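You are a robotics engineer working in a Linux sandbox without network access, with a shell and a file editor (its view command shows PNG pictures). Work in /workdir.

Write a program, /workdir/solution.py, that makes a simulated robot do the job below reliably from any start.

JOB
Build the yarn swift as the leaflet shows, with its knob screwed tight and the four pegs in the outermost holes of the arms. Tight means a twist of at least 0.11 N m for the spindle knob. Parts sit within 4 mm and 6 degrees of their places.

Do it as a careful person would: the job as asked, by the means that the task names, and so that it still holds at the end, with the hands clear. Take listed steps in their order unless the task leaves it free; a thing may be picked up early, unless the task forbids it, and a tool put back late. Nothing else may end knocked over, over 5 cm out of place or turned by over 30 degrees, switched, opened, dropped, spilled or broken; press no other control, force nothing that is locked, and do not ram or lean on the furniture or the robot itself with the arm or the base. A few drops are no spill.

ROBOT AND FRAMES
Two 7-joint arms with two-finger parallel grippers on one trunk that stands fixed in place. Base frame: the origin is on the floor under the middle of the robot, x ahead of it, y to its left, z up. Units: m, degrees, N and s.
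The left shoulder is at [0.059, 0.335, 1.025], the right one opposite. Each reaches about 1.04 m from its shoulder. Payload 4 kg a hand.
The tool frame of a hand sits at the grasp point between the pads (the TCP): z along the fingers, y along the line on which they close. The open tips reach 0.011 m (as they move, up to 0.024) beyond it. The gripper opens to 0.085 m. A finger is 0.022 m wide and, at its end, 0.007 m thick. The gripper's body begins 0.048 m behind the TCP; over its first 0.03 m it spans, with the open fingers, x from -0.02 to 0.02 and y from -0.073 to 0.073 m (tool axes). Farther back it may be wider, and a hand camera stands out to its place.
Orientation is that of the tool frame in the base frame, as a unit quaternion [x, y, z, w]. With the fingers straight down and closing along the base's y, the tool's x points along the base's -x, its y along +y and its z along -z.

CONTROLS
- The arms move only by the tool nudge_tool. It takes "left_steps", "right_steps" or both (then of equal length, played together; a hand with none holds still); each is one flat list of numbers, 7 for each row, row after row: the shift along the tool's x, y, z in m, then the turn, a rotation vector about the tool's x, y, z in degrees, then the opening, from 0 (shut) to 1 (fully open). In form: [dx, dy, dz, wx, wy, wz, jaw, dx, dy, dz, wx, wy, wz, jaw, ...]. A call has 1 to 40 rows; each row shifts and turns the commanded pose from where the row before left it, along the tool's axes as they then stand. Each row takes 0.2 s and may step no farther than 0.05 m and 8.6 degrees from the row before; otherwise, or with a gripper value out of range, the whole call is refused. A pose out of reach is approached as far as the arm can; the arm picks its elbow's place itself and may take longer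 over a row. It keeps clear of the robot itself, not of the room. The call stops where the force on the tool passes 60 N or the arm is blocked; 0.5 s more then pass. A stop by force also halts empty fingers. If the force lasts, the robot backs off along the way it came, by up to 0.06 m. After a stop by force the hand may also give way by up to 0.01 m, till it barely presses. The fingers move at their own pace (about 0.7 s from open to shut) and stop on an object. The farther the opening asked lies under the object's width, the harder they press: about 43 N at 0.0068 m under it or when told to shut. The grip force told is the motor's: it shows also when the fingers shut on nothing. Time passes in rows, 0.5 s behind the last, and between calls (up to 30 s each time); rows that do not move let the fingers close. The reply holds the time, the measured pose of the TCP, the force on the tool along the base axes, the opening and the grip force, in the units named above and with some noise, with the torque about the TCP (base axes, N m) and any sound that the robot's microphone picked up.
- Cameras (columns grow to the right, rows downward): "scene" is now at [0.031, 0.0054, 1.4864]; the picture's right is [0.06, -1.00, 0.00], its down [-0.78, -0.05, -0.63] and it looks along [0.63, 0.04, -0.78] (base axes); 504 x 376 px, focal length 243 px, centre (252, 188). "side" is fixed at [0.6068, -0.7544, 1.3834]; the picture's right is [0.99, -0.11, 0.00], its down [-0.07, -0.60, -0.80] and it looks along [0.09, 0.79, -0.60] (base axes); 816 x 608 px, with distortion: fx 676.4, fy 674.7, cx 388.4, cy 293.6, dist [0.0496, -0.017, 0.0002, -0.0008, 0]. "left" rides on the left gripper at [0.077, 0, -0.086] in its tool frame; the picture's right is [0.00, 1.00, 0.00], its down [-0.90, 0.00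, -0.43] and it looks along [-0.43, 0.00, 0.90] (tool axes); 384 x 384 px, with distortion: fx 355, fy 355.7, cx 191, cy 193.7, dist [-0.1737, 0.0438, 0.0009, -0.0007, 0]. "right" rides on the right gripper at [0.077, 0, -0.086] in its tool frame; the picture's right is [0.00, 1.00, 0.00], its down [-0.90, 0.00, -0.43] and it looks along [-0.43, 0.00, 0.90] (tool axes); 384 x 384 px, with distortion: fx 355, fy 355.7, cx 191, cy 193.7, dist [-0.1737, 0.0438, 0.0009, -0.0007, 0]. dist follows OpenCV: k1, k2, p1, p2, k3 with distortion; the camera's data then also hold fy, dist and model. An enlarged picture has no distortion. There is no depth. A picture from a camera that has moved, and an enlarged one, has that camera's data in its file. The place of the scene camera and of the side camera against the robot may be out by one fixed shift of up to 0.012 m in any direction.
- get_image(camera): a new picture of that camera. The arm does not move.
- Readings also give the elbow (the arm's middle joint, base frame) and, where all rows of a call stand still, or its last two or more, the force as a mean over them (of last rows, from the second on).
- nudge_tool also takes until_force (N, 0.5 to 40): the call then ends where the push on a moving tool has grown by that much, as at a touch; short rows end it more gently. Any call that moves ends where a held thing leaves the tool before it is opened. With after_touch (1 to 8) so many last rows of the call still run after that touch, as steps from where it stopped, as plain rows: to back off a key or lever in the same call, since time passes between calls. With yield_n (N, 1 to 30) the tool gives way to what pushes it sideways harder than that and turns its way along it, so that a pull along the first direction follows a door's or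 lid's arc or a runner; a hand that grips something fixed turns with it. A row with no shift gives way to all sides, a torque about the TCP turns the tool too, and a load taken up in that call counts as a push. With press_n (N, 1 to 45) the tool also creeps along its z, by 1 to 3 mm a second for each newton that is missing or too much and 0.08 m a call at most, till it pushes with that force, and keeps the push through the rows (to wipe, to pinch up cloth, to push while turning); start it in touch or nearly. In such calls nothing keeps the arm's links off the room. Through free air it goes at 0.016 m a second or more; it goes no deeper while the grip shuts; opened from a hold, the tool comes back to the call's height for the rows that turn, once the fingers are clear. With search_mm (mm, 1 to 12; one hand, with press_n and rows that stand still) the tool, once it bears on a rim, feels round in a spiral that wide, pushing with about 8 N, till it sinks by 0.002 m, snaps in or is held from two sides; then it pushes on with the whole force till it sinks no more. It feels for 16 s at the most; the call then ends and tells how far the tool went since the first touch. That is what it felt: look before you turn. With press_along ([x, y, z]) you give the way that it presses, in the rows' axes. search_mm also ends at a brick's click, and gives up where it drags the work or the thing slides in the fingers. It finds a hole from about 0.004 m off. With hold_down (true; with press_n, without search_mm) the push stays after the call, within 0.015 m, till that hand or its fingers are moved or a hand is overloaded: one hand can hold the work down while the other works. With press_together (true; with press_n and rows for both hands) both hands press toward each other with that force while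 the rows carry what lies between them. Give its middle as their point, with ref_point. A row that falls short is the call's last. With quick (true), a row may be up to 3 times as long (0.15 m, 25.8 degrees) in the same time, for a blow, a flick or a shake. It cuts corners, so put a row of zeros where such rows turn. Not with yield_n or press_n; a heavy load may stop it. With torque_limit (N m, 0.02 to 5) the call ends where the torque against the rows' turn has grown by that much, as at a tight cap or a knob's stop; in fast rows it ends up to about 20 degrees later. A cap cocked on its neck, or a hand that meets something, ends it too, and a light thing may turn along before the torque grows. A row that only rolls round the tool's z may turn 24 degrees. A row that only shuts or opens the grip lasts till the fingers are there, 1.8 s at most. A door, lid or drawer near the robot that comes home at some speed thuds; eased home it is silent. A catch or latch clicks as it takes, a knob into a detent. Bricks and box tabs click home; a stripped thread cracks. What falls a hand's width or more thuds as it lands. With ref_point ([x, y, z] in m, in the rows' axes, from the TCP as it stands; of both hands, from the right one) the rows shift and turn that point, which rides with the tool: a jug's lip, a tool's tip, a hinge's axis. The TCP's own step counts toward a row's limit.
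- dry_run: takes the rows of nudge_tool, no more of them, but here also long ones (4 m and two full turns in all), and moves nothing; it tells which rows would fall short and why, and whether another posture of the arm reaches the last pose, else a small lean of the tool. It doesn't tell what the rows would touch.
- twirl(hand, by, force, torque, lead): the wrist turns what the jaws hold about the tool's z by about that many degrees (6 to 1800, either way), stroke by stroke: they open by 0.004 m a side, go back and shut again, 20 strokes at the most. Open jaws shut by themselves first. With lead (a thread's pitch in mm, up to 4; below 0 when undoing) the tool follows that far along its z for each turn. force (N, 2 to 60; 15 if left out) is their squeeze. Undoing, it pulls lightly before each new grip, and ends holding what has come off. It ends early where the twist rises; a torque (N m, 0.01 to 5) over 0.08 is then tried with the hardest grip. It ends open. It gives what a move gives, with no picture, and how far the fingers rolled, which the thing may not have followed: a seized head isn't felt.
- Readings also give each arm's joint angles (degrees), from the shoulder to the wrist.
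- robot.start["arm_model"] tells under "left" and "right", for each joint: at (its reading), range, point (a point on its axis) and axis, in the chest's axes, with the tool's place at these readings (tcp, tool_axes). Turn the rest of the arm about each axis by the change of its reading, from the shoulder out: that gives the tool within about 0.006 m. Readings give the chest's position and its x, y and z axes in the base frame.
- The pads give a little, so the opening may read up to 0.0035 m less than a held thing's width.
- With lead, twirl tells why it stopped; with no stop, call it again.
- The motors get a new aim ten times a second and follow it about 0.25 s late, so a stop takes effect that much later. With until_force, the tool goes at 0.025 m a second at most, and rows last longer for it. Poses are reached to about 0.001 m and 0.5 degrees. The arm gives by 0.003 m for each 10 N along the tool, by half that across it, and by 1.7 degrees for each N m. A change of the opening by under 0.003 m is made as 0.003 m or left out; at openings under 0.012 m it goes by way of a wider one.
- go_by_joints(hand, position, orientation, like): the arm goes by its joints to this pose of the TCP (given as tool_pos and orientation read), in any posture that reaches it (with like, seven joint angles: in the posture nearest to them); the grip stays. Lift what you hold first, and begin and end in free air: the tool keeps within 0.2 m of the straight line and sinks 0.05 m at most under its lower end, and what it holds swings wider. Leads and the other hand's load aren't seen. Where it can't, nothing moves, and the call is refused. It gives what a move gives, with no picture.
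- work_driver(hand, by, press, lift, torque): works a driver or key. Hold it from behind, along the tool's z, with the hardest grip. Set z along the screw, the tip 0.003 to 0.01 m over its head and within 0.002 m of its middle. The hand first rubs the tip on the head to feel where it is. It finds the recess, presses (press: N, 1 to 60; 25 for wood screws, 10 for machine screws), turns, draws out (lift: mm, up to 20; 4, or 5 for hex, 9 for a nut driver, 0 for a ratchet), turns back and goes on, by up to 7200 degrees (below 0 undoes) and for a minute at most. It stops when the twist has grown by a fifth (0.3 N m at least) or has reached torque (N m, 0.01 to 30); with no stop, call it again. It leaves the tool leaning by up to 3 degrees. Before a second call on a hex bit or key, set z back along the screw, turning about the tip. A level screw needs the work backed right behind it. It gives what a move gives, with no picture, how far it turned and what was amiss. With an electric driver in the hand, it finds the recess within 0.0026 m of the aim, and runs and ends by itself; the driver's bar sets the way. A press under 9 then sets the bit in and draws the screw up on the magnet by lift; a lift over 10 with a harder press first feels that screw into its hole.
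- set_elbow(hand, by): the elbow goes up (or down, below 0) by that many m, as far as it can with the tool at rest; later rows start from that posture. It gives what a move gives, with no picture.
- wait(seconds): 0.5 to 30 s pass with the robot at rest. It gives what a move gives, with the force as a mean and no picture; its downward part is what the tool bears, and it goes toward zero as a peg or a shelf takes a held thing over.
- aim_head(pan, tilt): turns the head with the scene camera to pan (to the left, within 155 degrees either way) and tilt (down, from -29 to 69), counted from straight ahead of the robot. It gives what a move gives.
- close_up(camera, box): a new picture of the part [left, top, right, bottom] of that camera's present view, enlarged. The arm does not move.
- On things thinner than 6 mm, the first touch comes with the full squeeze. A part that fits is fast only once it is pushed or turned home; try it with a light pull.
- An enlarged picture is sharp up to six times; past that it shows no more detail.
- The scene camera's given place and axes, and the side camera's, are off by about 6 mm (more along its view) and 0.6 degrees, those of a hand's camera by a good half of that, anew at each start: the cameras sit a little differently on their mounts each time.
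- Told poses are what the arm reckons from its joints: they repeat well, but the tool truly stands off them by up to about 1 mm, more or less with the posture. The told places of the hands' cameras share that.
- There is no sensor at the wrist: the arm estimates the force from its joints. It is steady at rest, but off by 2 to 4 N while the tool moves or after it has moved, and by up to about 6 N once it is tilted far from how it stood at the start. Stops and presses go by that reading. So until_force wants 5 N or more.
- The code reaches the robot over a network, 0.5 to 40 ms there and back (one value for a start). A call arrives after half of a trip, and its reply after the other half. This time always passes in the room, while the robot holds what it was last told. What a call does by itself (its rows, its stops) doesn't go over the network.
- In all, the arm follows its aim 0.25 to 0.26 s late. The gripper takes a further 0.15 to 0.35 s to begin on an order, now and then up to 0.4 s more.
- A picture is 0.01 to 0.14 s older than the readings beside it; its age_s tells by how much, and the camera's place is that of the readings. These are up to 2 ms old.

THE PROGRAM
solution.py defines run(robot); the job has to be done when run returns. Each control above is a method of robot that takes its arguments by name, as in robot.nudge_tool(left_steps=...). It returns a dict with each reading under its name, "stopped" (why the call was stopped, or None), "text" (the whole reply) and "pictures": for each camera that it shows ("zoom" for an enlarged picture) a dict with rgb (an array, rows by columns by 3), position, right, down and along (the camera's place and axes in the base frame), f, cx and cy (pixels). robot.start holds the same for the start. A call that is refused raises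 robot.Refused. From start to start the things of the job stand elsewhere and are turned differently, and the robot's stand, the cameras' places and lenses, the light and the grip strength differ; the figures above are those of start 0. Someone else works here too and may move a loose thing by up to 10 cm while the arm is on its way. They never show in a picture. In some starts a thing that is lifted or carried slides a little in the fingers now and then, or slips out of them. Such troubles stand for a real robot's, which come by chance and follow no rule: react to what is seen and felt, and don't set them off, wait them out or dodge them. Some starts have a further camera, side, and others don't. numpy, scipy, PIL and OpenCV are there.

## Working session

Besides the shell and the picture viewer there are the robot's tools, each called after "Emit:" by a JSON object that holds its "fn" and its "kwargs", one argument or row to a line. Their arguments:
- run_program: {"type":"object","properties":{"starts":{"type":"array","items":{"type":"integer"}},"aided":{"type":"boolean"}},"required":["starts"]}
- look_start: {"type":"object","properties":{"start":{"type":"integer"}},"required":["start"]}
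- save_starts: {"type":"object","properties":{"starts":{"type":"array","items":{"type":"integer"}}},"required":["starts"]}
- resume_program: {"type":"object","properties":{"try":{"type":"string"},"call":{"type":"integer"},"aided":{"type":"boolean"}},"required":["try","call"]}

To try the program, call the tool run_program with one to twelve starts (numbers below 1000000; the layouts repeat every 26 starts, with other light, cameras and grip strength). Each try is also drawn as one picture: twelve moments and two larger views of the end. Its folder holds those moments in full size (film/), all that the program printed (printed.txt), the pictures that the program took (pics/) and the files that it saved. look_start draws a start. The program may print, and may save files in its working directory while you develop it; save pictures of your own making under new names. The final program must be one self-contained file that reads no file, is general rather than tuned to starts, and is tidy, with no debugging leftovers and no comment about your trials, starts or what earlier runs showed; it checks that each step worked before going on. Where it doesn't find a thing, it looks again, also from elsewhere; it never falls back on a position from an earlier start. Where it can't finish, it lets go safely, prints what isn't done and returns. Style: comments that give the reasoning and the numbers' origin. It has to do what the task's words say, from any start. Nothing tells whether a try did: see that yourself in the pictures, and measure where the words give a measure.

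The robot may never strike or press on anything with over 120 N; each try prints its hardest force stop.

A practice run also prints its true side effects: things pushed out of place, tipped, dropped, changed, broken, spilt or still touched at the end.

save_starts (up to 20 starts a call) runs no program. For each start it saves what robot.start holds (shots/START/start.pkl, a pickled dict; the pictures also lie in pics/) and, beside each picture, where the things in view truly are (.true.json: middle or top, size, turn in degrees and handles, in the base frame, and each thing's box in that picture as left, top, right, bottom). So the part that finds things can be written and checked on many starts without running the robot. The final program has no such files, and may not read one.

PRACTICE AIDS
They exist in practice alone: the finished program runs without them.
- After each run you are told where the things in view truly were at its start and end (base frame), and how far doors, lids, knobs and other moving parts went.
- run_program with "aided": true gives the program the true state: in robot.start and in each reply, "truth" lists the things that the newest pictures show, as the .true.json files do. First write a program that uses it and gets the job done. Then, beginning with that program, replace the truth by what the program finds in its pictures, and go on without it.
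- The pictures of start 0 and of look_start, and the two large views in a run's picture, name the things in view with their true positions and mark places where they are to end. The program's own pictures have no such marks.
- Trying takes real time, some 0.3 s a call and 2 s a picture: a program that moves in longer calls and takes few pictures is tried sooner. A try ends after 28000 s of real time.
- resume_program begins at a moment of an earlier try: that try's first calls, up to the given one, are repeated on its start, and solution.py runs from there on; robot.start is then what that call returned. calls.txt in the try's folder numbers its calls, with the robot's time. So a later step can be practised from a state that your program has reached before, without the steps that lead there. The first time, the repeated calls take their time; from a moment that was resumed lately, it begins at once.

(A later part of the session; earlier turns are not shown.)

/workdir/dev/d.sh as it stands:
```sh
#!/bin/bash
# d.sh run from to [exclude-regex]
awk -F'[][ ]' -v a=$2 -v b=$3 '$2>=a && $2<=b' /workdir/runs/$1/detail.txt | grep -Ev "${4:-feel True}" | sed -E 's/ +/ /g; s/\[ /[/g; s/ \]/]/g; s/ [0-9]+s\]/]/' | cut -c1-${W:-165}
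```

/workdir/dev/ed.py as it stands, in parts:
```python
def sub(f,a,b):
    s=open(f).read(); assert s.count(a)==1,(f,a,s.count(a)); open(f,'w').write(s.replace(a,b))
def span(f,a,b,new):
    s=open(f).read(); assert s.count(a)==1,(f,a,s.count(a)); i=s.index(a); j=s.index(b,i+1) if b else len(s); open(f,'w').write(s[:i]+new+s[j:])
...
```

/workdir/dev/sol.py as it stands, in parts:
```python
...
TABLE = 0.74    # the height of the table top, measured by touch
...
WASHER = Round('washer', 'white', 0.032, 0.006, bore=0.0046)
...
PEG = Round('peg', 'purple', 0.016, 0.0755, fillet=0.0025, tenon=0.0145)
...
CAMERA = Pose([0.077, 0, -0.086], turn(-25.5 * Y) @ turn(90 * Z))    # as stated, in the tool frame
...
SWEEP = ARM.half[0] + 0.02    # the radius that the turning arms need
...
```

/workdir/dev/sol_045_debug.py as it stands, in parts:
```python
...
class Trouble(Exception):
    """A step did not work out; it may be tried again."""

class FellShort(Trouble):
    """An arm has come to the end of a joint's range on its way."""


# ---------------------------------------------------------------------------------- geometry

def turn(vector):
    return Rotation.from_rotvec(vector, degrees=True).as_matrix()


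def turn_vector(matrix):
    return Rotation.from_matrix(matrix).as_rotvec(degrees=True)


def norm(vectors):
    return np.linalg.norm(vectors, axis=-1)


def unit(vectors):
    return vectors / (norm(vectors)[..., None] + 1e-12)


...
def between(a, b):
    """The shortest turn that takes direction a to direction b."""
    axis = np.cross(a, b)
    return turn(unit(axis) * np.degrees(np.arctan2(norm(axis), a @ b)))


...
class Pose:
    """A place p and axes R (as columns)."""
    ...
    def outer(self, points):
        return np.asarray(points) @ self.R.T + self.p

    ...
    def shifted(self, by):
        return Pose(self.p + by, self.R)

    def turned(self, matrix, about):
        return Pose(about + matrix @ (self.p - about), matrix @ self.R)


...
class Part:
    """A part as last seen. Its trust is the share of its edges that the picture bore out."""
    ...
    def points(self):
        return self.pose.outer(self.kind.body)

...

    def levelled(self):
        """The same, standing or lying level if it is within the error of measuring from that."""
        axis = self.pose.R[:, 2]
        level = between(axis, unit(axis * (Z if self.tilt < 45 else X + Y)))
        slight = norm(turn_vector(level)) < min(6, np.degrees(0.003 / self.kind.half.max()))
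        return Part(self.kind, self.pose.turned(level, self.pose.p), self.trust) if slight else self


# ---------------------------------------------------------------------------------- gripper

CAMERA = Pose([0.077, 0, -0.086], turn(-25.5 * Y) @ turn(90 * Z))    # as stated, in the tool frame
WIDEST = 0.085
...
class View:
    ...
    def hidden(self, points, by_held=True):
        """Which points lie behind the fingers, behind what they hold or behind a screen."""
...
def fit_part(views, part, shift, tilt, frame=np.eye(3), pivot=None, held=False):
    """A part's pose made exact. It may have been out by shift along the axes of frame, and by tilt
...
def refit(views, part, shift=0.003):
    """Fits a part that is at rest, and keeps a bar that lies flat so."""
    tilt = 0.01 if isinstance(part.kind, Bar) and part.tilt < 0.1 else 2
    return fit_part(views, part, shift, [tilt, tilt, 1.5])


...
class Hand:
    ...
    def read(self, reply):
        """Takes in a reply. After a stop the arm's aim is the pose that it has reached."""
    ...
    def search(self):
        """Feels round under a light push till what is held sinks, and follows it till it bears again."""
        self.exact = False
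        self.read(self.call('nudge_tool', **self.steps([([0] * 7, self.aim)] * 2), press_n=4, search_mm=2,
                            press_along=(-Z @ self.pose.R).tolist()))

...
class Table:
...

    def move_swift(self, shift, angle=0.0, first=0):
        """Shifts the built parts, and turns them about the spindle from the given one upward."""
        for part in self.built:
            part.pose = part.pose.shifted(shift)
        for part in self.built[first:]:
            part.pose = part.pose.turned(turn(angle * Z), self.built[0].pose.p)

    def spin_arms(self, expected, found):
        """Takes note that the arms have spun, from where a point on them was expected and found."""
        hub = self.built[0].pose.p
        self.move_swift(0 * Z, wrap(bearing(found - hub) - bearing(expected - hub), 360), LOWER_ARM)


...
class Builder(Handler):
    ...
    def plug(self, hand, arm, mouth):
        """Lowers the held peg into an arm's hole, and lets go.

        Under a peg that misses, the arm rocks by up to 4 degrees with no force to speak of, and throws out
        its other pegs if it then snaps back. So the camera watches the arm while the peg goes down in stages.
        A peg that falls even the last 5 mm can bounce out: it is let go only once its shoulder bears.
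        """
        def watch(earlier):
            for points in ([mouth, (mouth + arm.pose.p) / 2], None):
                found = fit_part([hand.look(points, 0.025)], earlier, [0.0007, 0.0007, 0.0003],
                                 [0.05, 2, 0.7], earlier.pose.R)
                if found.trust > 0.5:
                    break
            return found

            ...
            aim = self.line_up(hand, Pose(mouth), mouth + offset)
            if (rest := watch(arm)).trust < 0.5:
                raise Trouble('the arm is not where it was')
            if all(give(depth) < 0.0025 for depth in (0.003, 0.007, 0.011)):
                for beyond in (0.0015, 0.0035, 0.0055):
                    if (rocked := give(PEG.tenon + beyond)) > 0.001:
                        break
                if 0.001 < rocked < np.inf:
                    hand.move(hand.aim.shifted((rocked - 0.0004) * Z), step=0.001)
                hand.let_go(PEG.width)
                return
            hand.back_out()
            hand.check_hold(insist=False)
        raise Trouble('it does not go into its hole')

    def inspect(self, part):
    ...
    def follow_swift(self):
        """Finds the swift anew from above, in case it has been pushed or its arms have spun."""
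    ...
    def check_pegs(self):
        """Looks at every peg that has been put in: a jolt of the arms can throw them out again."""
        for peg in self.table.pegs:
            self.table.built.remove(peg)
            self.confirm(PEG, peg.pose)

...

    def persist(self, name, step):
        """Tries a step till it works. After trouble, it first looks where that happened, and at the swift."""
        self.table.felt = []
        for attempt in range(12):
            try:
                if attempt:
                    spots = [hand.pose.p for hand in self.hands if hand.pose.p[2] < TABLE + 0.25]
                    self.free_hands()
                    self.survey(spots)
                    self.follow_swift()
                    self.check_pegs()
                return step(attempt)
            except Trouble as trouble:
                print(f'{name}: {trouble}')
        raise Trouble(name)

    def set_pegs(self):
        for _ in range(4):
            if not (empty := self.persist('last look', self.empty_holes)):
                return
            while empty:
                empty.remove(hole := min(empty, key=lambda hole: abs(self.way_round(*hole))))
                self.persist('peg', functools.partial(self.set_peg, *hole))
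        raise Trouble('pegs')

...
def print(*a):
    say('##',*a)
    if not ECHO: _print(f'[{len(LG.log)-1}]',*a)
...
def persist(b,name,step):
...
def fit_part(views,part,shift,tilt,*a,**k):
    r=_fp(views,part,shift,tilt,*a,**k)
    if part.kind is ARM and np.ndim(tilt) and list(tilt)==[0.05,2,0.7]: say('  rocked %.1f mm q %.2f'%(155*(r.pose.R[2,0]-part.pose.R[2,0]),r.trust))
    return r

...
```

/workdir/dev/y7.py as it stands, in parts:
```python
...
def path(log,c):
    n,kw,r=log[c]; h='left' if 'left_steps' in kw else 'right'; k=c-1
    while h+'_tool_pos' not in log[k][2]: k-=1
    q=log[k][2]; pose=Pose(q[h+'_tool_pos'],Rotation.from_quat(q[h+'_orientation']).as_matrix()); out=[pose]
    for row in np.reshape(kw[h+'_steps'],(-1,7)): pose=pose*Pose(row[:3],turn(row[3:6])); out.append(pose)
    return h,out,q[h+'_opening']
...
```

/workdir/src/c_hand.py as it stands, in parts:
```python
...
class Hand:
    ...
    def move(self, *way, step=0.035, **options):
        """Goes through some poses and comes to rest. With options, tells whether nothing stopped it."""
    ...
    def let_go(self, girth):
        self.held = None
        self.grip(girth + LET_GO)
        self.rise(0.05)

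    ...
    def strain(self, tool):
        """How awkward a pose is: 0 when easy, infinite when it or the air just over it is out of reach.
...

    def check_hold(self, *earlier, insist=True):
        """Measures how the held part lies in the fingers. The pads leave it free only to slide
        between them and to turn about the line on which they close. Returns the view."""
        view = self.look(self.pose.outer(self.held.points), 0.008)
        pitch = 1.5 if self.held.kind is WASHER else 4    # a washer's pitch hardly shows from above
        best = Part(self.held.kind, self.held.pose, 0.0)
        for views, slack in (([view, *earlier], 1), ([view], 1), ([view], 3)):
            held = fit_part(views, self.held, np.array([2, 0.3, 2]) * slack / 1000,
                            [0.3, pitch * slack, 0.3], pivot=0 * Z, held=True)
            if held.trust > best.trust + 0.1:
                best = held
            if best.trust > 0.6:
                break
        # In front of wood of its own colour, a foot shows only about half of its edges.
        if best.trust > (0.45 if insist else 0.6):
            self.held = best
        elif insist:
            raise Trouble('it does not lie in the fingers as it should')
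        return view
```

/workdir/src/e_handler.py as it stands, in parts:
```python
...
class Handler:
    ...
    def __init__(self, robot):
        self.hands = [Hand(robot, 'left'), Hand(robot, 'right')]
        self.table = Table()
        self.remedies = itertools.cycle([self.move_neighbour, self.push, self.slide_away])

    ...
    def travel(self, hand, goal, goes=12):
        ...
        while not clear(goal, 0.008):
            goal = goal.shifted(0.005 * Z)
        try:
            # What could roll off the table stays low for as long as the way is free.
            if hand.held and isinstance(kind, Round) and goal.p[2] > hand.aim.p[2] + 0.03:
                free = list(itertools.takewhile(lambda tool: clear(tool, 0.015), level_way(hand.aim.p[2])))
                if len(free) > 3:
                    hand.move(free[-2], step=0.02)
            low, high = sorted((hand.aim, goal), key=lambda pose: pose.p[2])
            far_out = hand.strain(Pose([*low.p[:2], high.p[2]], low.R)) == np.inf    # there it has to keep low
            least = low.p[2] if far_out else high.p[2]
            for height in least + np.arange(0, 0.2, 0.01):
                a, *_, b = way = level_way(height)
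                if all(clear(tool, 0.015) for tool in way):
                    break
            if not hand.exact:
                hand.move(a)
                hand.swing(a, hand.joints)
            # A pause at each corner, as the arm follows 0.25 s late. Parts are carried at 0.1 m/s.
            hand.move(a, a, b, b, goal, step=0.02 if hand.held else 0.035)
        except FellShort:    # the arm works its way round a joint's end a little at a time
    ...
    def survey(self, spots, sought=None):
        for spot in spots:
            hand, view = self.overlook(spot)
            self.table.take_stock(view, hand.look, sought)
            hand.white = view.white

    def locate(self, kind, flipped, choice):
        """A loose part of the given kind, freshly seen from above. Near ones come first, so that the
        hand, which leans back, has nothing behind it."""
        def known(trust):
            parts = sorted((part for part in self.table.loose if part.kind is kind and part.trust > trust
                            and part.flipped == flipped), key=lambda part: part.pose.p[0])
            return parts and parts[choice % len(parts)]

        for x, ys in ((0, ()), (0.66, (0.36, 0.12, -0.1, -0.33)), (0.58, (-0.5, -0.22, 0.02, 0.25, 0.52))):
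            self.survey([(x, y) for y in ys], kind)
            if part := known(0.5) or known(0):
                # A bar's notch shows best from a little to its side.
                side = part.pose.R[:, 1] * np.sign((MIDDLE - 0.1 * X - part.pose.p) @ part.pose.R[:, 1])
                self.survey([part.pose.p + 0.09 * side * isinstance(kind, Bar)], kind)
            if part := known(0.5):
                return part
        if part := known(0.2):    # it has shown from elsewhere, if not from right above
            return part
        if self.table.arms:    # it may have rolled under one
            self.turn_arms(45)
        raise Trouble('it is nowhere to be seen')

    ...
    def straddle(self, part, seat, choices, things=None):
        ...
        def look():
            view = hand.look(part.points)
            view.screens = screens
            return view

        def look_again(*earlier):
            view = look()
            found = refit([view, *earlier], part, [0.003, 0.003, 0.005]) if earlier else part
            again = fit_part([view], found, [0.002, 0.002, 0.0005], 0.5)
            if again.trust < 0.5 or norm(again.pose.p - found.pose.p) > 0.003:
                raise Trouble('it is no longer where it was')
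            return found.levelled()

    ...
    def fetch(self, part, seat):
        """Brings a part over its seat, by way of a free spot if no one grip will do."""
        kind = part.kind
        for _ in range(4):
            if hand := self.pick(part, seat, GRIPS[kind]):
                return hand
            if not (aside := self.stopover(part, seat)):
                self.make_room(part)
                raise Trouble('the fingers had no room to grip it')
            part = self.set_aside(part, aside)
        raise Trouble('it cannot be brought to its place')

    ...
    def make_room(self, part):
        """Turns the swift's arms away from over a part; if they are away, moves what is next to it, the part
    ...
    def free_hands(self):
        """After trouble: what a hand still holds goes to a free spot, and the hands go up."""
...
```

View /workdir/pics/m.png

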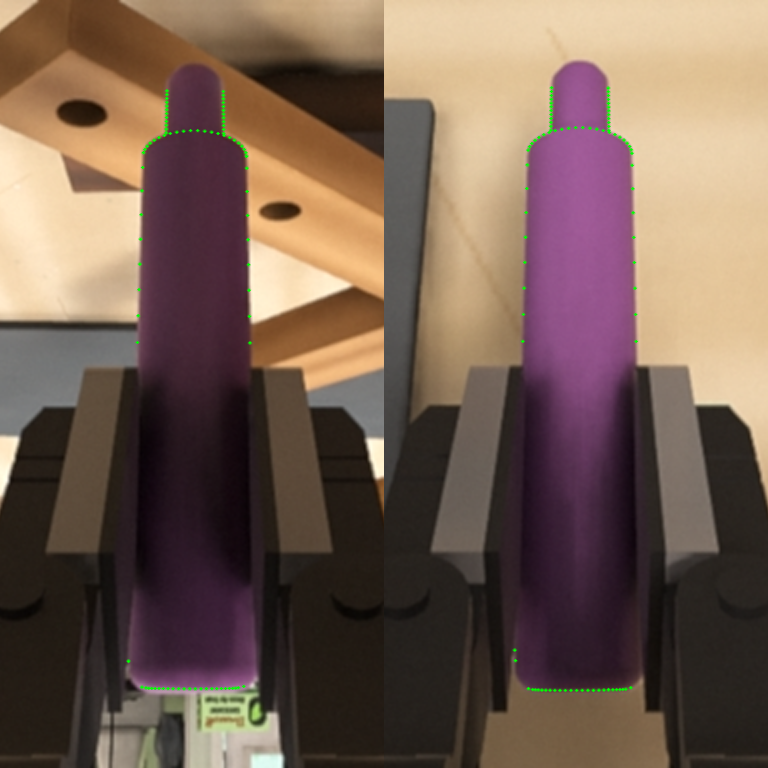

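```bash
cd /workdir; grep -n "##" runs/045_start52/detail.txt | head -8; c=$(grep "did not close" runs/045_start52/detail.txt | head -1 | sed 's/\[\([0-9]*\).*/\1/'); W=190 dev/d.sh 045_start52 $((c-45)) $((c+50)) XXX
```

```text
105:[349 462s] ## DROPPED at [ 0.71 -0.18  0.88]
106:[350 463s] ## washer: it slipped out of the fingers
115:[387 509s] ## washer: the fingers did not close on it
117:[388 510s] ## washer: stopped in row 3 (right hand): the held thing left the tool; the commanded pose is now the measured one
126:[424 554s] ## washer: it is no longer where it was
135:[460 598s] ## washer: it is no longer where it was
144:[496 643s] ## washer: it is no longer where it was
153:[532 687s] ## washer: it is no longer where it was
[344] feel True [0.1 0.2 -0.2] F [-1.0, 2.7, 0.3]
[348] hold washer [794.5 -334.6 797.8] tilt 1.3 q 0.77 | err [-0.5 0.4 0.8] tilt 0 in hand [-5.51 -0.03 18.95]
[349] SOUND thud
[349] ## DROPPED at [0.71 -0.18 0.88]
[350] ## washer: it slipped out of the fingers
[356] stock was705,-166 kno670,-338 peg728,-256 peg613,-257 peg670,-257 peg785,-255
[359] swift spindle foot [632.7 -30.7 752.] tilt 0.0 q 1.00 yaw 90.2 | err [-1.3 0.3 -0.] tilt 0 yaw -90.0 arm [632.7 -30.7 809.] tilt 0.0 q 1.00 yaw 135.4 | err [-1.3 0.3 0.] tilt 0 yaw -45
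[368] inspect washer [632.9 -31. 814.8] tilt 0.3 q 0.00 | err [-1.1 -0. 17.8] tilt 0
[368] == confirm washer False
[372] stock was705,-166 kno670,-338 peg611,-257 peg670,-257 peg728,-257 peg786,-256
[373] plan washer [705. -166.1 744.2] tilt 0.0 q 0.97 | err [-1. -0.1 1.2] tilt 0 ('right', 30, 12, np.float64(0.052), '->', 0, 12)
[382] plan washer [706. -166.4 743.9] tilt 0.0 q 0.91 | err [-0. -0.4 0.9] tilt 0 ('right', 30, 12, np.float64(0.052), '->', 0, 12)
[385] feel True [-0.2 0.4 0.] F [-0.6, -0.3, -0.2]
[387] ## washer: the fingers did not close on it
[388] stop: stopped in row 3 (right hand): the held thing left the tool; the comma
[388] ## washer: stopped in row 3 (right hand): the held thing left the tool; the commanded pose is now the measured one
[394] stock was706,-166 kno670,-338 peg728,-257 peg669,-258 peg610,-258 peg786,-256
[397] swift spindle foot [632.9 -30.7 752.] tilt 0.0 q 1.00 yaw 90.1 | err [-1.1 0.3 -0.] tilt 0 yaw -90.0 arm [632.9 -30.7 809.] tilt 0.0 q 1.00 yaw 135.4 | err [-1.1 0.3 0.] tilt 0 yaw -45
[406] inspect washer [632.7 -31.1 814.1] tilt 1.8 q 0.00 | err [-1.3 -0.1 17.1] tilt 0
[406] == confirm washer False
[410] stock was706,-166 kno670,-338 peg669,-258 peg609,-259 peg728,-258 peg786,-256
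[411] plan washer [706. -166.1 744.1] tilt 0.0 q 0.98 | err [-1. -0.1 1.1] tilt 0 ('right', 30, 12, np.float64(0.052), '->', 0, 12)
[420] plan washer [707. -166.3 743.5] tilt 0.0 q 0.71 | err [-0. -0.3 0.5] tilt 0 ('right', 45, 12, np.float64(0.052), '->', 0, 12)
[423] feel True [-0.1 0.1 -0.2] F [-1.0, 0.2, 0.6]
[424] ## washer: it is no longer where it was
[430] stock was707,-166 kno671,-338 peg670,-258 peg729,-258 peg610,-259 peg787,-256
[433] swift spindle foot [633.2 -30.8 752.] tilt 0.0 q 1.00 yaw 90.2 | err [-0.8 0.2 -0.] tilt 0 yaw -90.0 arm [633.2 -30.8 809.] tilt 0.0 q 1.00 yaw 135.4 | err [-0.8 0.2 0.] tilt 0 yaw -45
```

```bash
cd /workdir; python3 dev/show.py 045_start52 -l 378 380 381 385 386 387 388 417 419 423 424 460 496 | cut -c1-170;  python3 dev/show.py 045_start52 -l 383:390 | cut -c1-170; python3 dev/show.py 045_start52 377 381 386 416 419 424 460 496
```

```text
378 nudge_tool right 496.8 [0.6807, -0.1338, 0.8468] 0.0853 [-1.4, 0.8, -1.1] {'right_steps': 3}  []
380 nudge_tool right 499.8 [0.7003, -0.1687, 0.7971] 0.0853 [-1.0, -0.5, -1.6] {'right_steps': 9}  []
381 close_up right 0.0 None None None {'box': [125, 170, 252, 297]}  []
385 nudge_tool right 506.8 [0.7018, -0.1686, 0.767] 0.0524 [-0.6, -0.3, -0.2] {'right_steps': 12, 'until_force': 6}  []
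386 close_up right 0.0 None None None {'box': [110, 185, 265, 340]}  []
387 nudge_tool right 508.7 [0.7031, -0.1685, 0.7714] 0.0 [-0.7, 0.9, 4.3] {'right_steps': 1}  []
388 nudge_tool right 509.8 [0.7018, -0.169, 0.8459] 0.0 [0.0, 0.0, -0.6] {'right_steps': 11} stopped in row 3 (right hand): the held  []
417 go_by_joints right 545.1 [0.682, -0.1348, 0.8472] 0.0849 [-0.3, 1.0, -1.7] {'position': [0.682, -0.134, 0.847]}  []
419 close_up right 0.0 None None None {'box': [124, 172, 251, 299]}  []
423 nudge_tool right 554.1 [0.7029, -0.1699, 0.7658] 0.0521 [-1.0, 0.2, 0.6] {'right_steps': 9, 'until_force': 6}  []
424 close_up right 0.0 None None None {'box': [110, 183, 266, 339]}  []
460 close_up right 0.0 None None None {'box': [108, 184, 264, 340]}  []
496 close_up right 0.0 None None None {'box': [109, 185, 264, 340]}  []
383 nudge_tool right 501.6 [0.7013, -0.1689, 0.797] 0.0524 [-0.6, 0.2, -1.5] {'right_steps': 1}  []
384 nudge_tool right 503.9 [0.7015, -0.1689, 0.807] 0.0524 [-1.0, -0.2, -0.5] {'right_steps': 9}  []
385 nudge_tool right 506.8 [0.7018, -0.1686, 0.767] 0.0524 [-0.6, -0.3, -0.2] {'right_steps': 12, 'until_force': 6}  []
386 close_up right 0.0 None None None {'box': [110, 185, 265, 340]}  []
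387 nudge_tool right 508.7 [0.7031, -0.1685, 0.7714] 0.0 [-0.7, 0.9, 4.3] {'right_steps': 1}  []
388 nudge_tool right 509.8 [0.7018, -0.169, 0.8459] 0.0 [0.0, 0.0, -0.6] {'right_steps': 11} stopped in row 3 (right hand): the held  []
389 nudge_tool right 511.2 [0.7021, -0.1687, 0.9406] 0.0 [-0.7, -0.3, -1.8] {'right_steps': 5}  []
390 go_by_joints right 512.0 [0.702, -0.1687, 0.9401] 0.0 [-0.8, -0.3, -1.8] {'position': [0.702, -0.169, 0.94]}  []
```

View /workdir/pics/m.png

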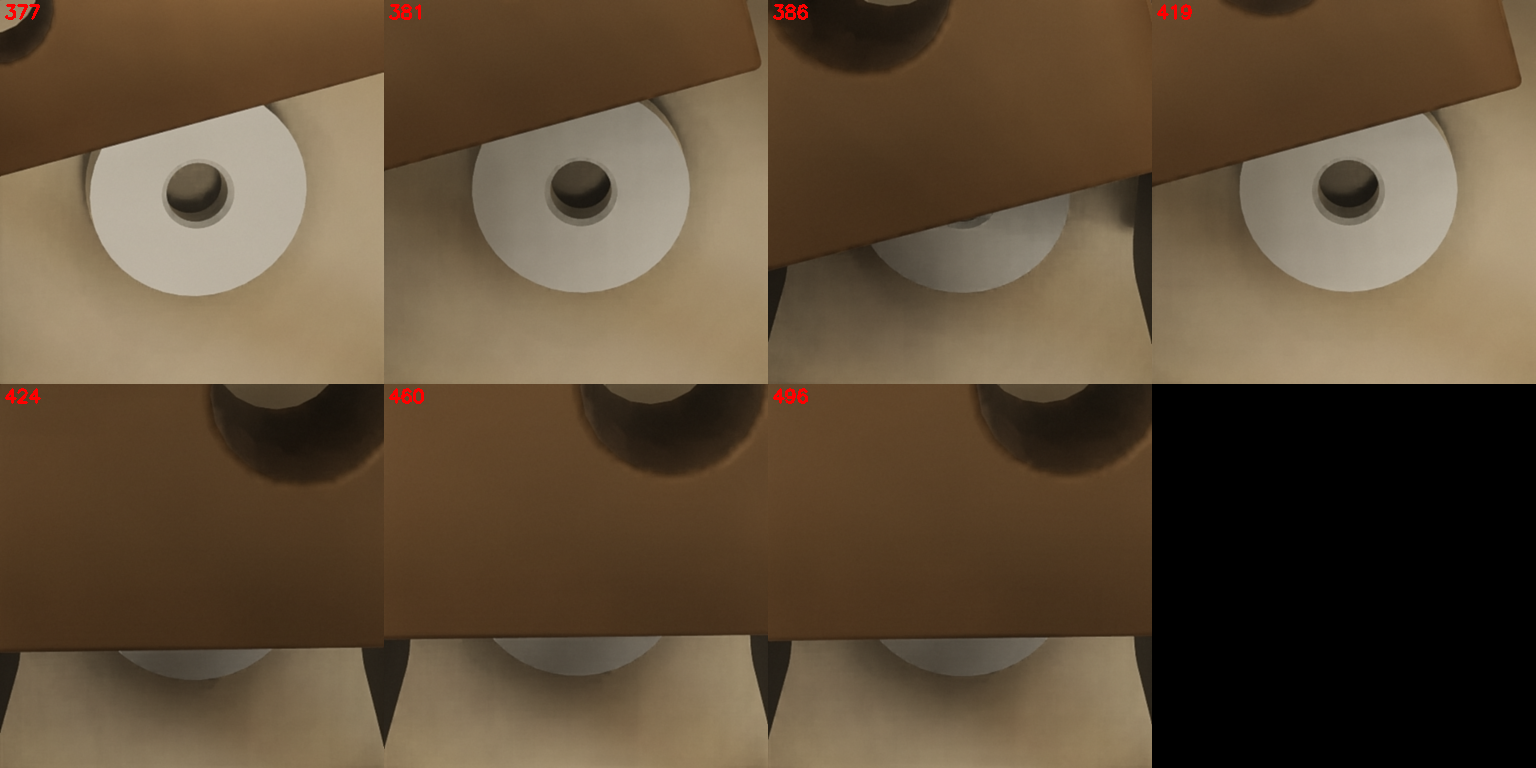

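```bash
cd /workdir; cat > dev/z5.py <<'E'
import glob,os,re
for d in sorted(glob.glob('/workdir/runs/0[234]*_start*')):
    if not os.path.exists(d+'/detail.txt'): continue
    L=open(d+'/detail.txt').read().split('\n'); last=None; n=0
    for i,l in enumerate(L):
        m=re.search(r'plan washer \[ *([\d.]+) +([-\d.]+) +([\d.]+) *\] tilt ([\d.]+).*err \[(.*?)\] tilt (\d+) (.*)',l)
        if m and float(m[3])<752 and 'plan' not in L[i+1] and 'None' not in m[7]:
            nx=[x for x in L[i+1:i+5] if 'hold' in x or '##' in x][:1]; n+=1
            if n<4: print(os.path.basename(d),l.split()[0],m[3],m[4],'errz',m[5].split()[-1],m[7].replace('np.float64',''),nx and re.sub(r' +',' ',nx[0])[11:60])
E
python3 dev/z5.py
```

```text
037_start25 [826 744.7 0.0 errz 1.7 ('right', 0, 20, 0.052, '->', 0, 20)  hold washer [719.2 -66.3 784.5] tilt 0.3 q 0.71 
037_start5 [234 749.1 0.0 errz 0.1 ('right', 90, 30, 0.052, '->', 0, 30) hold washer [ 718.9 -299.2 789.2] tilt 0.4 q 0.94
037_start9 [235 743.8 0.0 errz 0.8 ('right', -30, 30, 0.052, '->', 0, 30) hold washer [ 689.8 -232.8 783.6] tilt 0.9 q 0.90
038_start1 [476 743.4 0.0 errz 0.4 ('left', 0, 30, (0.052), '->', 0, 30) hold washer [ 668.3 -144.8 783.2] tilt 0.4 q 0.93
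038_start13 [367 742.8 0.0 errz -0.2 ('right', 0, 30, (0.052), '->', 0, 30) hold washer [ 711.6 -140.1 783.1] tilt 0.7 q 0.86
038_start2 [352 743.8 0.0 errz 0.8 ('right', -60, 30, (0.052), '->', 0, 30) hold washer [ 695.1 -249.7 783.5] tilt 0.7 q 0.90
045_start38 [430 744.2 0.0 errz 1.2 ('right', 30, 20, (0.052), '->', 0, 20) hold washer [ 694.8 -162.5 783.6] tilt 0.7 q 0.73
045_start39 [393 743.6 0.0 errz 0.6 ('right', 30, 20, (0.052), '->', 0, 20) hold washer [ 692.3 -164.3 782.7] tilt 0.5 q 0.82
045_start52 [382 743.9 0.0 errz 0.9 ('right', 30, 12, (0.052), '->', 0, 12) ## washer: the fingers did not close on it
045_start52 [420 743.5 0.0 errz 0.5 ('right', 45, 12, (0.052), '->', 0, 12) ## washer: it is no longer where it was
045_start52 [456 744.2 0.0 errz 1.2 ('right', 45, 12, (0.052), '->', 0, 12) ## washer: it is no longer where it was
045_start53 [393 743.6 0.0 errz 0.6 ('right', 0, 30, (0.052), '->', 0, 30) hold washer [ 869. -149.7 783.4] tilt 0.7 q 0.83 
045_start55 [467 743.6 0.0 errz 0.6 ('right', 90, 12, (0.052), '->', 0, 12) hold washer [ 692.3 -186.3 783.3] tilt 0.5 q 0.73
045_start56 [473 749.5 0.0 errz 0.5 ('right', 90, 30, (0.052), '->', 0, 30) hold washer [ 760.1 -292.9 789.5] tilt 0.6 q 0.94
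```

```bash
cd /workdir; for d in runs/044_start* runs/045_start*; do echo "== $(basename $d) $(head -1 $d/printed.txt | cut -c1-90)"; grep -vE "^drops|sound|^calls" $d/printed.txt | sed -E 's/ +/ /g; s/\| err.*//; s/tilt ([0-9]+)\.[0-9] q [0-9.]+/t\1/; s/^\[[0-9]+\] //' | uniq -c | sed -E 's/^ +1 //; s/^ +//' | cut -c1-60 | head -14 | tr '\n' ';' | cut -c1-640; echo; done
```

```text
== 044_start32 drops {'throw': [0.44]}
tightening: it was out of reach;THROWN [0.7 0.12 0.97];peg: it is no longer where it was;The swift is built.;

== 044_start38 drops {'spacer': [0.8], 'peg': [0.56, 0.0, 0.0, 0.3]}
DROPPED at [ 0.62 -0.09 0.9 ];spacer: it slipped out of the fingers;12 knob: it is nowhere to be seen;Gave up at: knob. Not built in: 1 x knob, 4 x peg.;

== 044_start39 drops {'spacer': [0.24], 'peg': [0.56, 0.0, 0.0, 0.24]}
DROPPED at [ 0.55 -0.27 0.82];spacer: it slipped out of the fingers;arm: it is no longer where it was;washer: it is not on its seat;DROPPED at [ 0.69 -0.21 0.87];peg: it slipped out of the fingers;fetch peg [ 761.5 -189.9 748.6] t90 ;peg: the fingers had no room to grip it;fetch peg [ 761.6 -189.7 749. ] t90 ;DROPPED at [ 0.7 -0.24 0.81];peg: it slipped out of the fingers;2 peg: the arm is not where it was;fetch peg [ 704.7 -213.4 748. ] t90 ;peg: it is no longer where it was;

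== 044_start40 drops {'lay knob': [-1], 'peg': [0.0, 0.27]}
LAID knob [ 0.55 -0.25 0.75] 180 0;knob: laid;fetch knob [ 542.7 -246.6 753.9] t0 ;DROPPED at [ 0.69 -0.13 0.87];peg: it slipped out of the fingers;peg: it is nowhere to be seen;fetch peg [725.1 -26. 748.5] t90 ;peg: the fingers had no room to grip it;fetch peg [725. -27.1 748.5] t90 ;peg: the fingers had no room to grip it;peg: it is nowhere to be seen;fetch peg [724.8 -26.8 753.5] t81 ;The swift is built.;

== 044_start41 drops {'throw': [0.71]}
arm: it slipped out of the fingers;THROWN [0.73 0.05 0.96];fetch peg [785.1 3.4 749.4] t90 ;peg: the fingers had no room to grip it;fetch peg [785.1 3.5 749.2] t90 ;peg: the fingers had no room to grip it;fetch peg [785.4 3.7 749.4] t90 ;peg: the fingers had no room to grip it;fetch peg [785. 3.5 749.3] t90 ;2 peg: stopped in row 2 (left hand): the arm was blocked (ha;fetch peg [ 554.1 -341.5 748.2] t90 ;The swift is built.;

== 044_start44 drops {'throw': [0.32]}
fetch spacer [ 565.5 -341.6 760. ] t16 ;washer: it is not on its seat;THROWN [0.72 0.12 0.97];2 peg: it is no longer where it was;fetch peg [ 780.3 -136.1 749. ] t90 ;peg: the fingers had no room to grip it;fetch peg [ 780.3 -135.4 748.3] t90 ;peg: the fingers had no room to grip it;fetch peg [688.3 163.1 748.3] t90 ;peg: the fingers had no room to grip it;fetch peg [ 780.3 -136.5 748. ] t90 ;peg: the fingers had no room to grip it;fetch peg [ 780.6 -136.6 748. ] t90 ;peg: the fingers had no room to grip it;

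== 044_start45 drops {'throw': [0.33]}
THROWN [0.74 0.11 0.97];peg: it is no longer where it was;fetch peg [725.3 160.7 748.9] t90 ;peg: it slipped out of the fingers;fetch peg [838.1 -16.9 747.9] t90 ;peg: it slipped out of the fingers;fetch peg [859.9 -21.1 748.1] t90 ;The swift is built.;

== 044_start46 drops {'spacer': [0.35], 'peg': [0.66, 0.0, 0.0, 0.21]}
DROPPED at [ 0.61 -0.24 0.9 ];spacer: it slipped out of the fingers;DROPPED at [ 0.7 -0.19 0.87];peg: it slipped out of the fingers;fetch peg [ 758.1 -169.9 747.9] t90 ;peg: the fingers had no room to grip it;fetch peg [ 758. -169.7 748. ] t90 ;DROPPED at [ 0.7 -0.23 0.82];peg: it slipped out of the fingers;fetch peg [ 694. -250.4 748. ] t90 ;peg: it is no longer where it was;The swift is built.;

== 044_start47 drops {'spacer': [0.66], 'peg': [0.39, 0.0, 0.0, 0.53]}
3 cross foot: it slipped out of the fingers;fetch spacer [ 560.7 -219.9 758.9] t12 ;DROPPED at [ 0.61 -0.07 0.9 ];spacer: it slipped out of the fingers;11 spacer: it is nowhere to be seen;Gave up at: spacer. Not built in: 2 x arm, 1 x spacer, 2 x w;

== 044_start48 drops {'throw': [0.79]}
THROWN [0.75 0.05 0.96];last look: it is no longer where it was;fetch peg [691.4 92. 757.8] t74 ;peg: it slipped out of the fingers;11 peg: the right hand fell short of its aim;Gave up at: peg. Not built in: 1 x peg.;3 leaving: the right hand fell short of its aim;

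== 045_start38 drops {'topple': [0.8], 'washer': [0.0, 0.56]}
arm: it slipped out of the fingers;DROPPED at [ 0.69 -0.17 0.88];washer: it slipped out of the fingers;TOPPLED [ 0.83 -0.09 0.79];peg: toppled;fetch peg [ 871.9 -114.9 748.3] t90 ;peg: the fingers had no room to grip it;fetch peg [861.2 -79.1 748.1] t90 ;peg: the fingers had no room to grip it;fetch peg [861.4 -79. 748.1] t90 ;peg: the fingers had no room to grip it;fetch peg [863.7 -60.7 748.1] t90 ;peg: the fingers had no room to grip it;fetch peg [858.3 -47.3 748.2] t90 ;

== 045_start39 drops {'topple': [0.24], 'washer': [0.0, 0.56]}
DROPPED at [ 0.69 -0.17 0.88];washer: it slipped out of the fingers;TOPPLED [ 0.83 -0.11 0.79];peg: toppled;fetch peg [854.1 -71.2 748.3] t90 ;peg: the fingers had no room to grip it;fetch peg [853.6 -71.3 750.4] t90 ;peg: the fingers had no room to grip it;fetch peg [793.6 -38.2 748.1] t90 ;The swift is built.;

== 045_start44 drops {'peg': [0.0, 0.0, 0.32, 0.76], 'knob': [0.41]}
fetch spacer [ 565.3 -341.9 760. ] t16 ;DROPPED at [ 0.66 -0.21 0.9 ];knob: it slipped out of the fingers;fetch knob [ 723.4 -191.2 755.1] t0 ;knob: it is no longer where it was;fetch knob [ 723.6 -191.7 751.3] t0 ;DROPPED at [ 0.73 -0.21 0.87];peg: it slipped out of the fingers;fetch peg [ 683.7 -155.7 748.3] t90 ;peg: the fingers had no room to grip it;DROPPED at [ 0.62 -0.19 0.93];peg: it slipped out of the fingers;fetch peg [ 683.5 -156.1 748.4] t90 ;peg: it is not on its seat;

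== 045_start48 drops {'peg': [0.0, 0.79, 0.0, 0.5]}
DROPPED at [ 0.73 -0.16 0.92];peg: it slipped out of the fingers;DROPPED at [ 0.75 -0.19 0.92];peg: it slipped out of the fingers;fetch peg [ 796.8 -130.5 748.3] t90 ;peg: the fingers had no room to grip it;fetch peg [802.8 -35.2 748.2] t90 ;fetch peg [ 796.8 -130. 748.4] t90 ;peg: it is not on its seat;fetch peg [ 550.1 -171.1 862.2] t16 ;peg: it does not lie in the fingers as it should;fetch peg [ 782.6 -163.2 748.2] t90 ;peg: the fingers had no room to grip it;fetch peg [ 582.7 -298.2 752.5] t90 ;

== 045_start49 drops {'topple': [0.42], 'washer': [0.0, 0.87]}
spacer: it is no longer where it was;DROPPED at [ 0.65 -0.06 0.88];washer: it slipped out of the fingers;TOPPLED [ 0.85 -0.02 0.79];peg: toppled;fetch peg [814.2 -58.6 748.5] t90 ;The swift is built.;

== 045_start50 drops {'topple': [0.39]}
TOPPLED [0.82 0.04 0.79];peg: toppled;fetch peg [797.8 -8.5 748. ] t90 ;peg: the fingers had no room to grip it;fetch peg [771.7 8.8 748.7] t90 ;peg: the fingers had no room to grip it;fetch peg [771.9 8.7 748.1] t90 ;peg: the fingers had no room to grip it;fetch peg [745.6 21.9 747.9] t90 ;last look: it is no longer where it was;fetch peg [584.6 221.1 748.4] t90 ;peg: it slipped out of the fingers;fetch peg [707.8 7.8 769.5] t90 ;fetch peg [889.3 206.7 748. ] t90 ;

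== 045_start51 drops {'topple': [0.9], 'washer': [0.0, 0.2]}
spacer: it is no longer where it was;DROPPED at [ 0.75 -0.3 0.88];washer: it slipped out of the fingers;TOPPLED [ 0.81 -0.1 0.79];peg: toppled;fetch peg [835.1 -59.1 747.9] t90 ;peg: the fingers had no room to grip it;fetch peg [ 913.2 -251.7 748. ] t90 ;peg: the fingers met something on their way down;fetch peg [ 912.7 -251. 747.9] t90 ;peg: the fingers met something on their way down;fetch peg [834.4 -59. 749.1] t90 ;peg: it is not on its seat;fetch peg [ 912.4 -251.4 748.7] t90 ;

== 045_start52 drops {'topple': [0.08], 'washer': [0.0, 0.49]}
DROPPED at [ 0.71 -0.18 0.88];washer: it slipped out of the fingers;washer: the fingers did not close on it;washer: stopped in row 3 (right hand): the held thing left t;9 washer: it is no longer where it was;Gave up at: washer. Not built in: 1 x washer, 1 x knob, 4 x ;

== 045_start53 drops {'topple': [0.2], 'washer': [0.0, 0.27]}
spindle foot: there is no room on the table;DROPPED at [ 0.75 -0.25 0.88];washer: it slipped out of the fingers;TOPPLED [ 0.81 -0.01 0.79];peg: toppled;fetch peg [780.7 -45.9 749.5] t90 ;peg: the fingers had no room to grip it;fetch peg [785.4 -49.5 749. ] t90 ;peg: the fingers had no room to grip it;fetch peg [784.5 -49.6 749. ] t90 ;peg: it is not on its seat;fetch peg [ 885.2 -163.3 748.8] t90 ;peg: the fingers had no room to grip it;fetch peg [ 815. -140.6 748.6] t90 ;

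== 045_start54 drops {'peg': [0.0, 0.0, 0.74, 0.24], 'knob': [0.62]}
DROPPED at [ 0.64 -0.15 0.9 ];knob: it slipped out of the fingers;fetch knob [ 718.3 -153.1 754.6] t0 ;knob: the fingers had no room to grip it;fetch knob [ 718.3 -153.1 751. ] t0 ;knob: it cannot be brought to its place;DROPPED at [ 0.73 -0.18 0.92];peg: it slipped out of the fingers;fetch peg [ 688.6 -130.7 748.3] t90 ;peg: the fingers had no room to grip it;DROPPED at [ 0.72 -0.26 0.87];peg: it slipped out of the fingers;fetch peg [ 698.7 -199.2 748.6] t90 ;fetch peg [ 690.6 -128.3 748.9] t90 ;

== 045_start55 drops {'topple': [0.58], 'washer': [0.0, 0.45]}
arm: it slipped out of the fingers;arm: it is no longer where it was;DROPPED at [ 0.71 -0.18 0.88];washer: it slipped out of the fingers;TOPPLED [ 0.8 -0.08 0.79];peg: toppled;peg: the swift is no longer where it was;fetch peg [777. -16.5 748.6] t90 ;peg: it is no longer where it was;fetch peg [776.9 -16.6 748.6] t90 ;peg: it is no longer where it was;fetch peg [796.3 -1.8 748.5] t90 ;peg: it is no longer where it was;fetch peg [796.2 -1.7 748.7] t90 ;

== 045_start56 drops {'peg': [0.0, 0.0, 0.07, 0.46], 'knob': [0.05]}
spacer: it slipped out of the fingers;fetch spacer [ 808.3 -132.2 757.2] t90 ;washer: it slipped out of the fingers;DROPPED at [ 0.54 -0.27 0.81];knob: it slipped out of the fingers;knob: it is no longer where it was;DROPPED at [ 0.72 -0.24 0.87];peg: it slipped out of the fingers;DROPPED at [ 0.76 -0.2 0.87];peg: it slipped out of the fingers;fetch peg [ 805. -146.8 748.3] t90 ;peg: the fingers had no room to grip it;fetch peg [ 805.3 -146.6 748.3] t90 ;peg: it is not on its seat;
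```

```bash
cd /workdir; cp -r src dev/src_v8; cat dev/ed.py; cat > dev/e9.py <<'E'
import sys; sys.path.insert(0,'dev')
from ed import *
sub(A,'''class FellShort(Trouble):
    """An arm has come to the end of a joint's range on its way."""
''','''class FellShort(Trouble):
    """An arm has come to the end of a joint's range on its way."""


class Lost(Trouble):
    """A part has not been found anywhere on the table."""
''')
span(A,'    def levelled(self):','# ---------------------------------------------------------------------------------- gripper','''    def levelled(self):
        """The same, but level and on the table where it is within the error of measuring from that."""
        axis, pose = self.pose.R[:, 2], self.pose
        level = between(axis, unit(axis * (Z if self.tilt < 45 else X + Y)))
        if norm(turn_vector(level)) < min(6, np.degrees(0.003 / self.kind.half.max())):
            pose = pose.turned(level, pose.p)
        gap = pose.outer(self.kind.body)[:, 2].min() - TABLE
        return Part(self.kind, pose.shifted(-gap * Z * (abs(gap) < 0.002)), self.trust)


''')
span(C,'    def check_hold(self','        # In front of wood of its own','''    def check_hold(self, *earlier, insist=True):
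        """Measures how the held part lies in the fingers. The pads leave it free only to slide
        between them and to turn about the line on which they close. Returns the view."""
        def fitted(views, slack, pitch):
            return fit_part(views, self.held, np.array([2, 0.3, 2]) * slack / 1000,
                            [0.3, pitch * slack, 0.3], pivot=0 * Z, held=True)

        view = self.look(self.pose.outer(self.held.points), 0.008)
        pitch = 1.5 if self.held.kind is WASHER else 4    # a washer's pitch hardly shows from above
        best = Part(self.held.kind, self.held.pose, 0.0)
        for views, slack in (([view, *earlier], 1), ([view], 1), ([view], 3)):
            if (held := fitted(views, slack, pitch)).trust > best.trust + 0.1:
                best = held
            if best.trust > 0.6:
                break
        # Seen from its side, a peg's pitch comes out up to 3 degrees wrong, which would wedge it in its hole.
        axis = self.held.pose.R[:, 2]
        if (best.kind is PEG and abs(axis @ CAMERA.R[:, 2]) < 0.7
                and norm(turn_vector(between(axis, best.pose.R[:, 2]))) < 4.5):
            best = max(best, fitted([view], 1, 0.01), key=lambda held: held.trust - 0.15 * (held is best))
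''')
span(E,'            low, high = sorted((hand.aim, goal)','            for height in least','''            low, high = sorted((hand.aim, goal), key=lambda pose: pose.p[2])
            least = high.p[2]    # or, far out, as high as the arm can go there
            while least > low.p[2] and hand.strain(Pose([*low.p[:2], least], low.R)) == np.inf:
                least = max(least - 0.01, low.p[2])
''')
sub(E,"raise Trouble('it is nowhere to be seen')","raise Lost('it is nowhere to be seen')")
sub(E,'''            view = look()
            found = refit([view, *earlier], part, [0.003, 0.003, 0.005]) if earlier else part
''','''            view = look()
            if not earlier and np.mean(view.hidden(part.points)) > 0.5:    # the grip will tell
                return part
            found = refit([view, *earlier], part, [0.003, 0.003, 0.005]) if earlier else part
''')
sub(E,'''        self.remedies = itertools.cycle(''','''        self.tried = []    # where the parts lay that a hand has set out to fetch
        self.remedies = itertools.cycle(''')
sub(E,'''        kind = part.kind
        for _ in range(4):
            if hand := self.pick''','''        kind = part.kind
        self.tried.append(part.pose.p)
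        if sum(norm(spot - part.pose.p) < 0.005 for spot in self.tried) % 4 == 0:
            self.make_room(part)
            raise Trouble('three tries have left it where it was')
        for _ in range(4):
            if hand := self.pick''')
span(D,'    def move_swift(self','    def spin_arms','''    def move_swift(self, shift, angle=0.0, first=0):
        """Shifts the built parts, and turns them about the spindle from the given one upward. What is stuck
        or lies on top of them goes along."""
        hub = self.built[0].pose.p
        riders = [part for part in self.loose if norm((part.pose.p - hub)[:2]) < SWEEP
                  and part.points[:, 2].min() > TABLE + 0.06]
        for part in self.built[first:] + riders:
            part.pose = part.pose.turned(turn(angle * Z), hub)
        for part in self.built + riders:
            part.pose = part.pose.shifted(shift)

''')
sub(F,'''                    hand.move(hand.aim.shifted((rocked - 0.0004) * Z), step=0.001)
                hand.let_go(PEG.width)
''','''                    hand.move(hand.aim.shifted((rocked - 0.0004) * Z), step=0.001)
                hand.check_hold(insist=False)
                if (peg := Part(PEG, hand.pose * hand.held.pose)).tilt > 2:
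                    tenon = peg.pose.outer(-(PEG.half[2] + PEG.tenon / 2) * Z)
                    hand.move(hand.aim.turned(between(peg.pose.R[:, 2], Z), tenon), step=0.001)
                hand.let_go(PEG.width)
''')
sub(F,'''        A peg that falls even the last 5 mm can bounce out: it is let go only once its shoulder bears.
''','''        A peg that falls even the last 5 mm can bounce out, and one that is wedged aslant springs out: it is
        let go only once its shoulder bears and it stands straight.
''')
span(F,'    def persist(self','    def set_pegs','''    def persist(self, name, step):
        """Tries a step till it works. After trouble, it first looks where that happened, and at the swift.
        Four searches of the whole table, with the arms turned in between, will have found all there is."""
        self.table.felt, searches = [], 0
        for attempt in range(20):
            try:
                if attempt:
                    spots = [hand.pose.p for hand in self.hands if hand.pose.p[2] < TABLE + 0.25]
                    self.free_hands()
                    self.survey(spots)
                    self.follow_swift()
                    self.check_pegs()
                return step(attempt)
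            except Trouble as trouble:
                print(f'{name}: {trouble}')
                if (searches := searches + isinstance(trouble, Lost)) == 4:
                    break
        raise Trouble(name)

''')
E
python3 dev/e9.py; dev/build.sh; awk 'length>110{print FILENAME": "FNR": "length}' src/*; python3 -c "import ast;ast.parse(open('solution.py').read())"; diff dev/src_v8/c_hand.py src/c_hand.py; sed -n 158,185p src/e_handler.py
```

```text
def sub(f,a,b):
    s=open(f).read(); assert s.count(a)==1,(f,a,s.count(a)); open(f,'w').write(s.replace(a,b))
def span(f,a,b,new):
    s=open(f).read(); assert s.count(a)==1,(f,a,s.count(a)); i=s.index(a); j=s.index(b,i+1) if b else len(s); open(f,'w').write(s[:i]+new+s[j:])
A,B,C,D,E,F=['/workdir/src/'+n for n in ('a_parts.py','b_vision.py','c_hand.py','d_table.py','e_handler.py','f_builder.py')]
192a193,196
>         def fitted(views, slack, pitch):
>             return fit_part(views, self.held, np.array([2, 0.3, 2]) * slack / 1000,
>                             [0.3, pitch * slack, 0.3], pivot=0 * Z, held=True)
> 
197,199c201
<             held = fit_part(views, self.held, np.array([2, 0.3, 2]) * slack / 1000,
<                             [0.3, pitch * slack, 0.3], pivot=0 * Z, held=True)
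<             if held.trust > best.trust + 0.1:
---
>             if (held := fitted(views, slack, pitch)).trust > best.trust + 0.1:
202a205,209
>         # Seen from its side, a peg's pitch comes out up to 3 degrees wrong, which would wedge it in its hole.
>         axis = self.held.pose.R[:, 2]
>         if (best.kind is PEG and abs(axis @ CAMERA.R[:, 2]) < 0.7
>                 and norm(turn_vector(between(axis, best.pose.R[:, 2]))) < 4.5):
>             best = max(best, fitted([view], 1, 0.01), key=lambda held: held.trust - 0.15 * (held is best))
            load = np.array([[-kind.half - kind.tenon * Z, kind.half]])
        while not clear(goal, 0.008):
            goal = goal.shifted(0.005 * Z)
        try:
            # What could roll off the table stays low for as long as the way is free.
            if hand.held and isinstance(kind, Round) and goal.p[2] > hand.aim.p[2] + 0.03:
                free = list(itertools.takewhile(lambda tool: clear(tool, 0.015), level_way(hand.aim.p[2])))
                if len(free) > 3:
                    hand.move(free[-2], step=0.02)
            low, high = sorted((hand.aim, goal), key=lambda pose: pose.p[2])
            least = high.p[2]    # or, far out, as high as the arm can go there
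            while least > low.p[2] and hand.strain(Pose([*low.p[:2], least], low.R)) == np.inf:
                least = max(least - 0.01, low.p[2])
            for height in least + np.arange(0, 0.2, 0.01):
                a, *_, b = way = level_way(height)
                if all(clear(tool, 0.015) for tool in way):
                    break
            if not hand.exact:
                hand.move(a)
                hand.swing(a, hand.joints)
            # A pause at each corner, as the arm follows 0.25 s late. Parts are carried at 0.1 m/s.
            hand.move(a, a, b, b, goal, step=0.02 if hand.held else 0.035)
        except FellShort:    # the arm works its way round a joint's end a little at a time
            if not goes:
                raise
            if goes == 4 and not hand.held and hand.aim.p[2] > TABLE + 0.2:    # or starts afresh
                hand.swing(hand.home, ELBOW_UP)
            self.travel(hand, goal, goes - 1)
```

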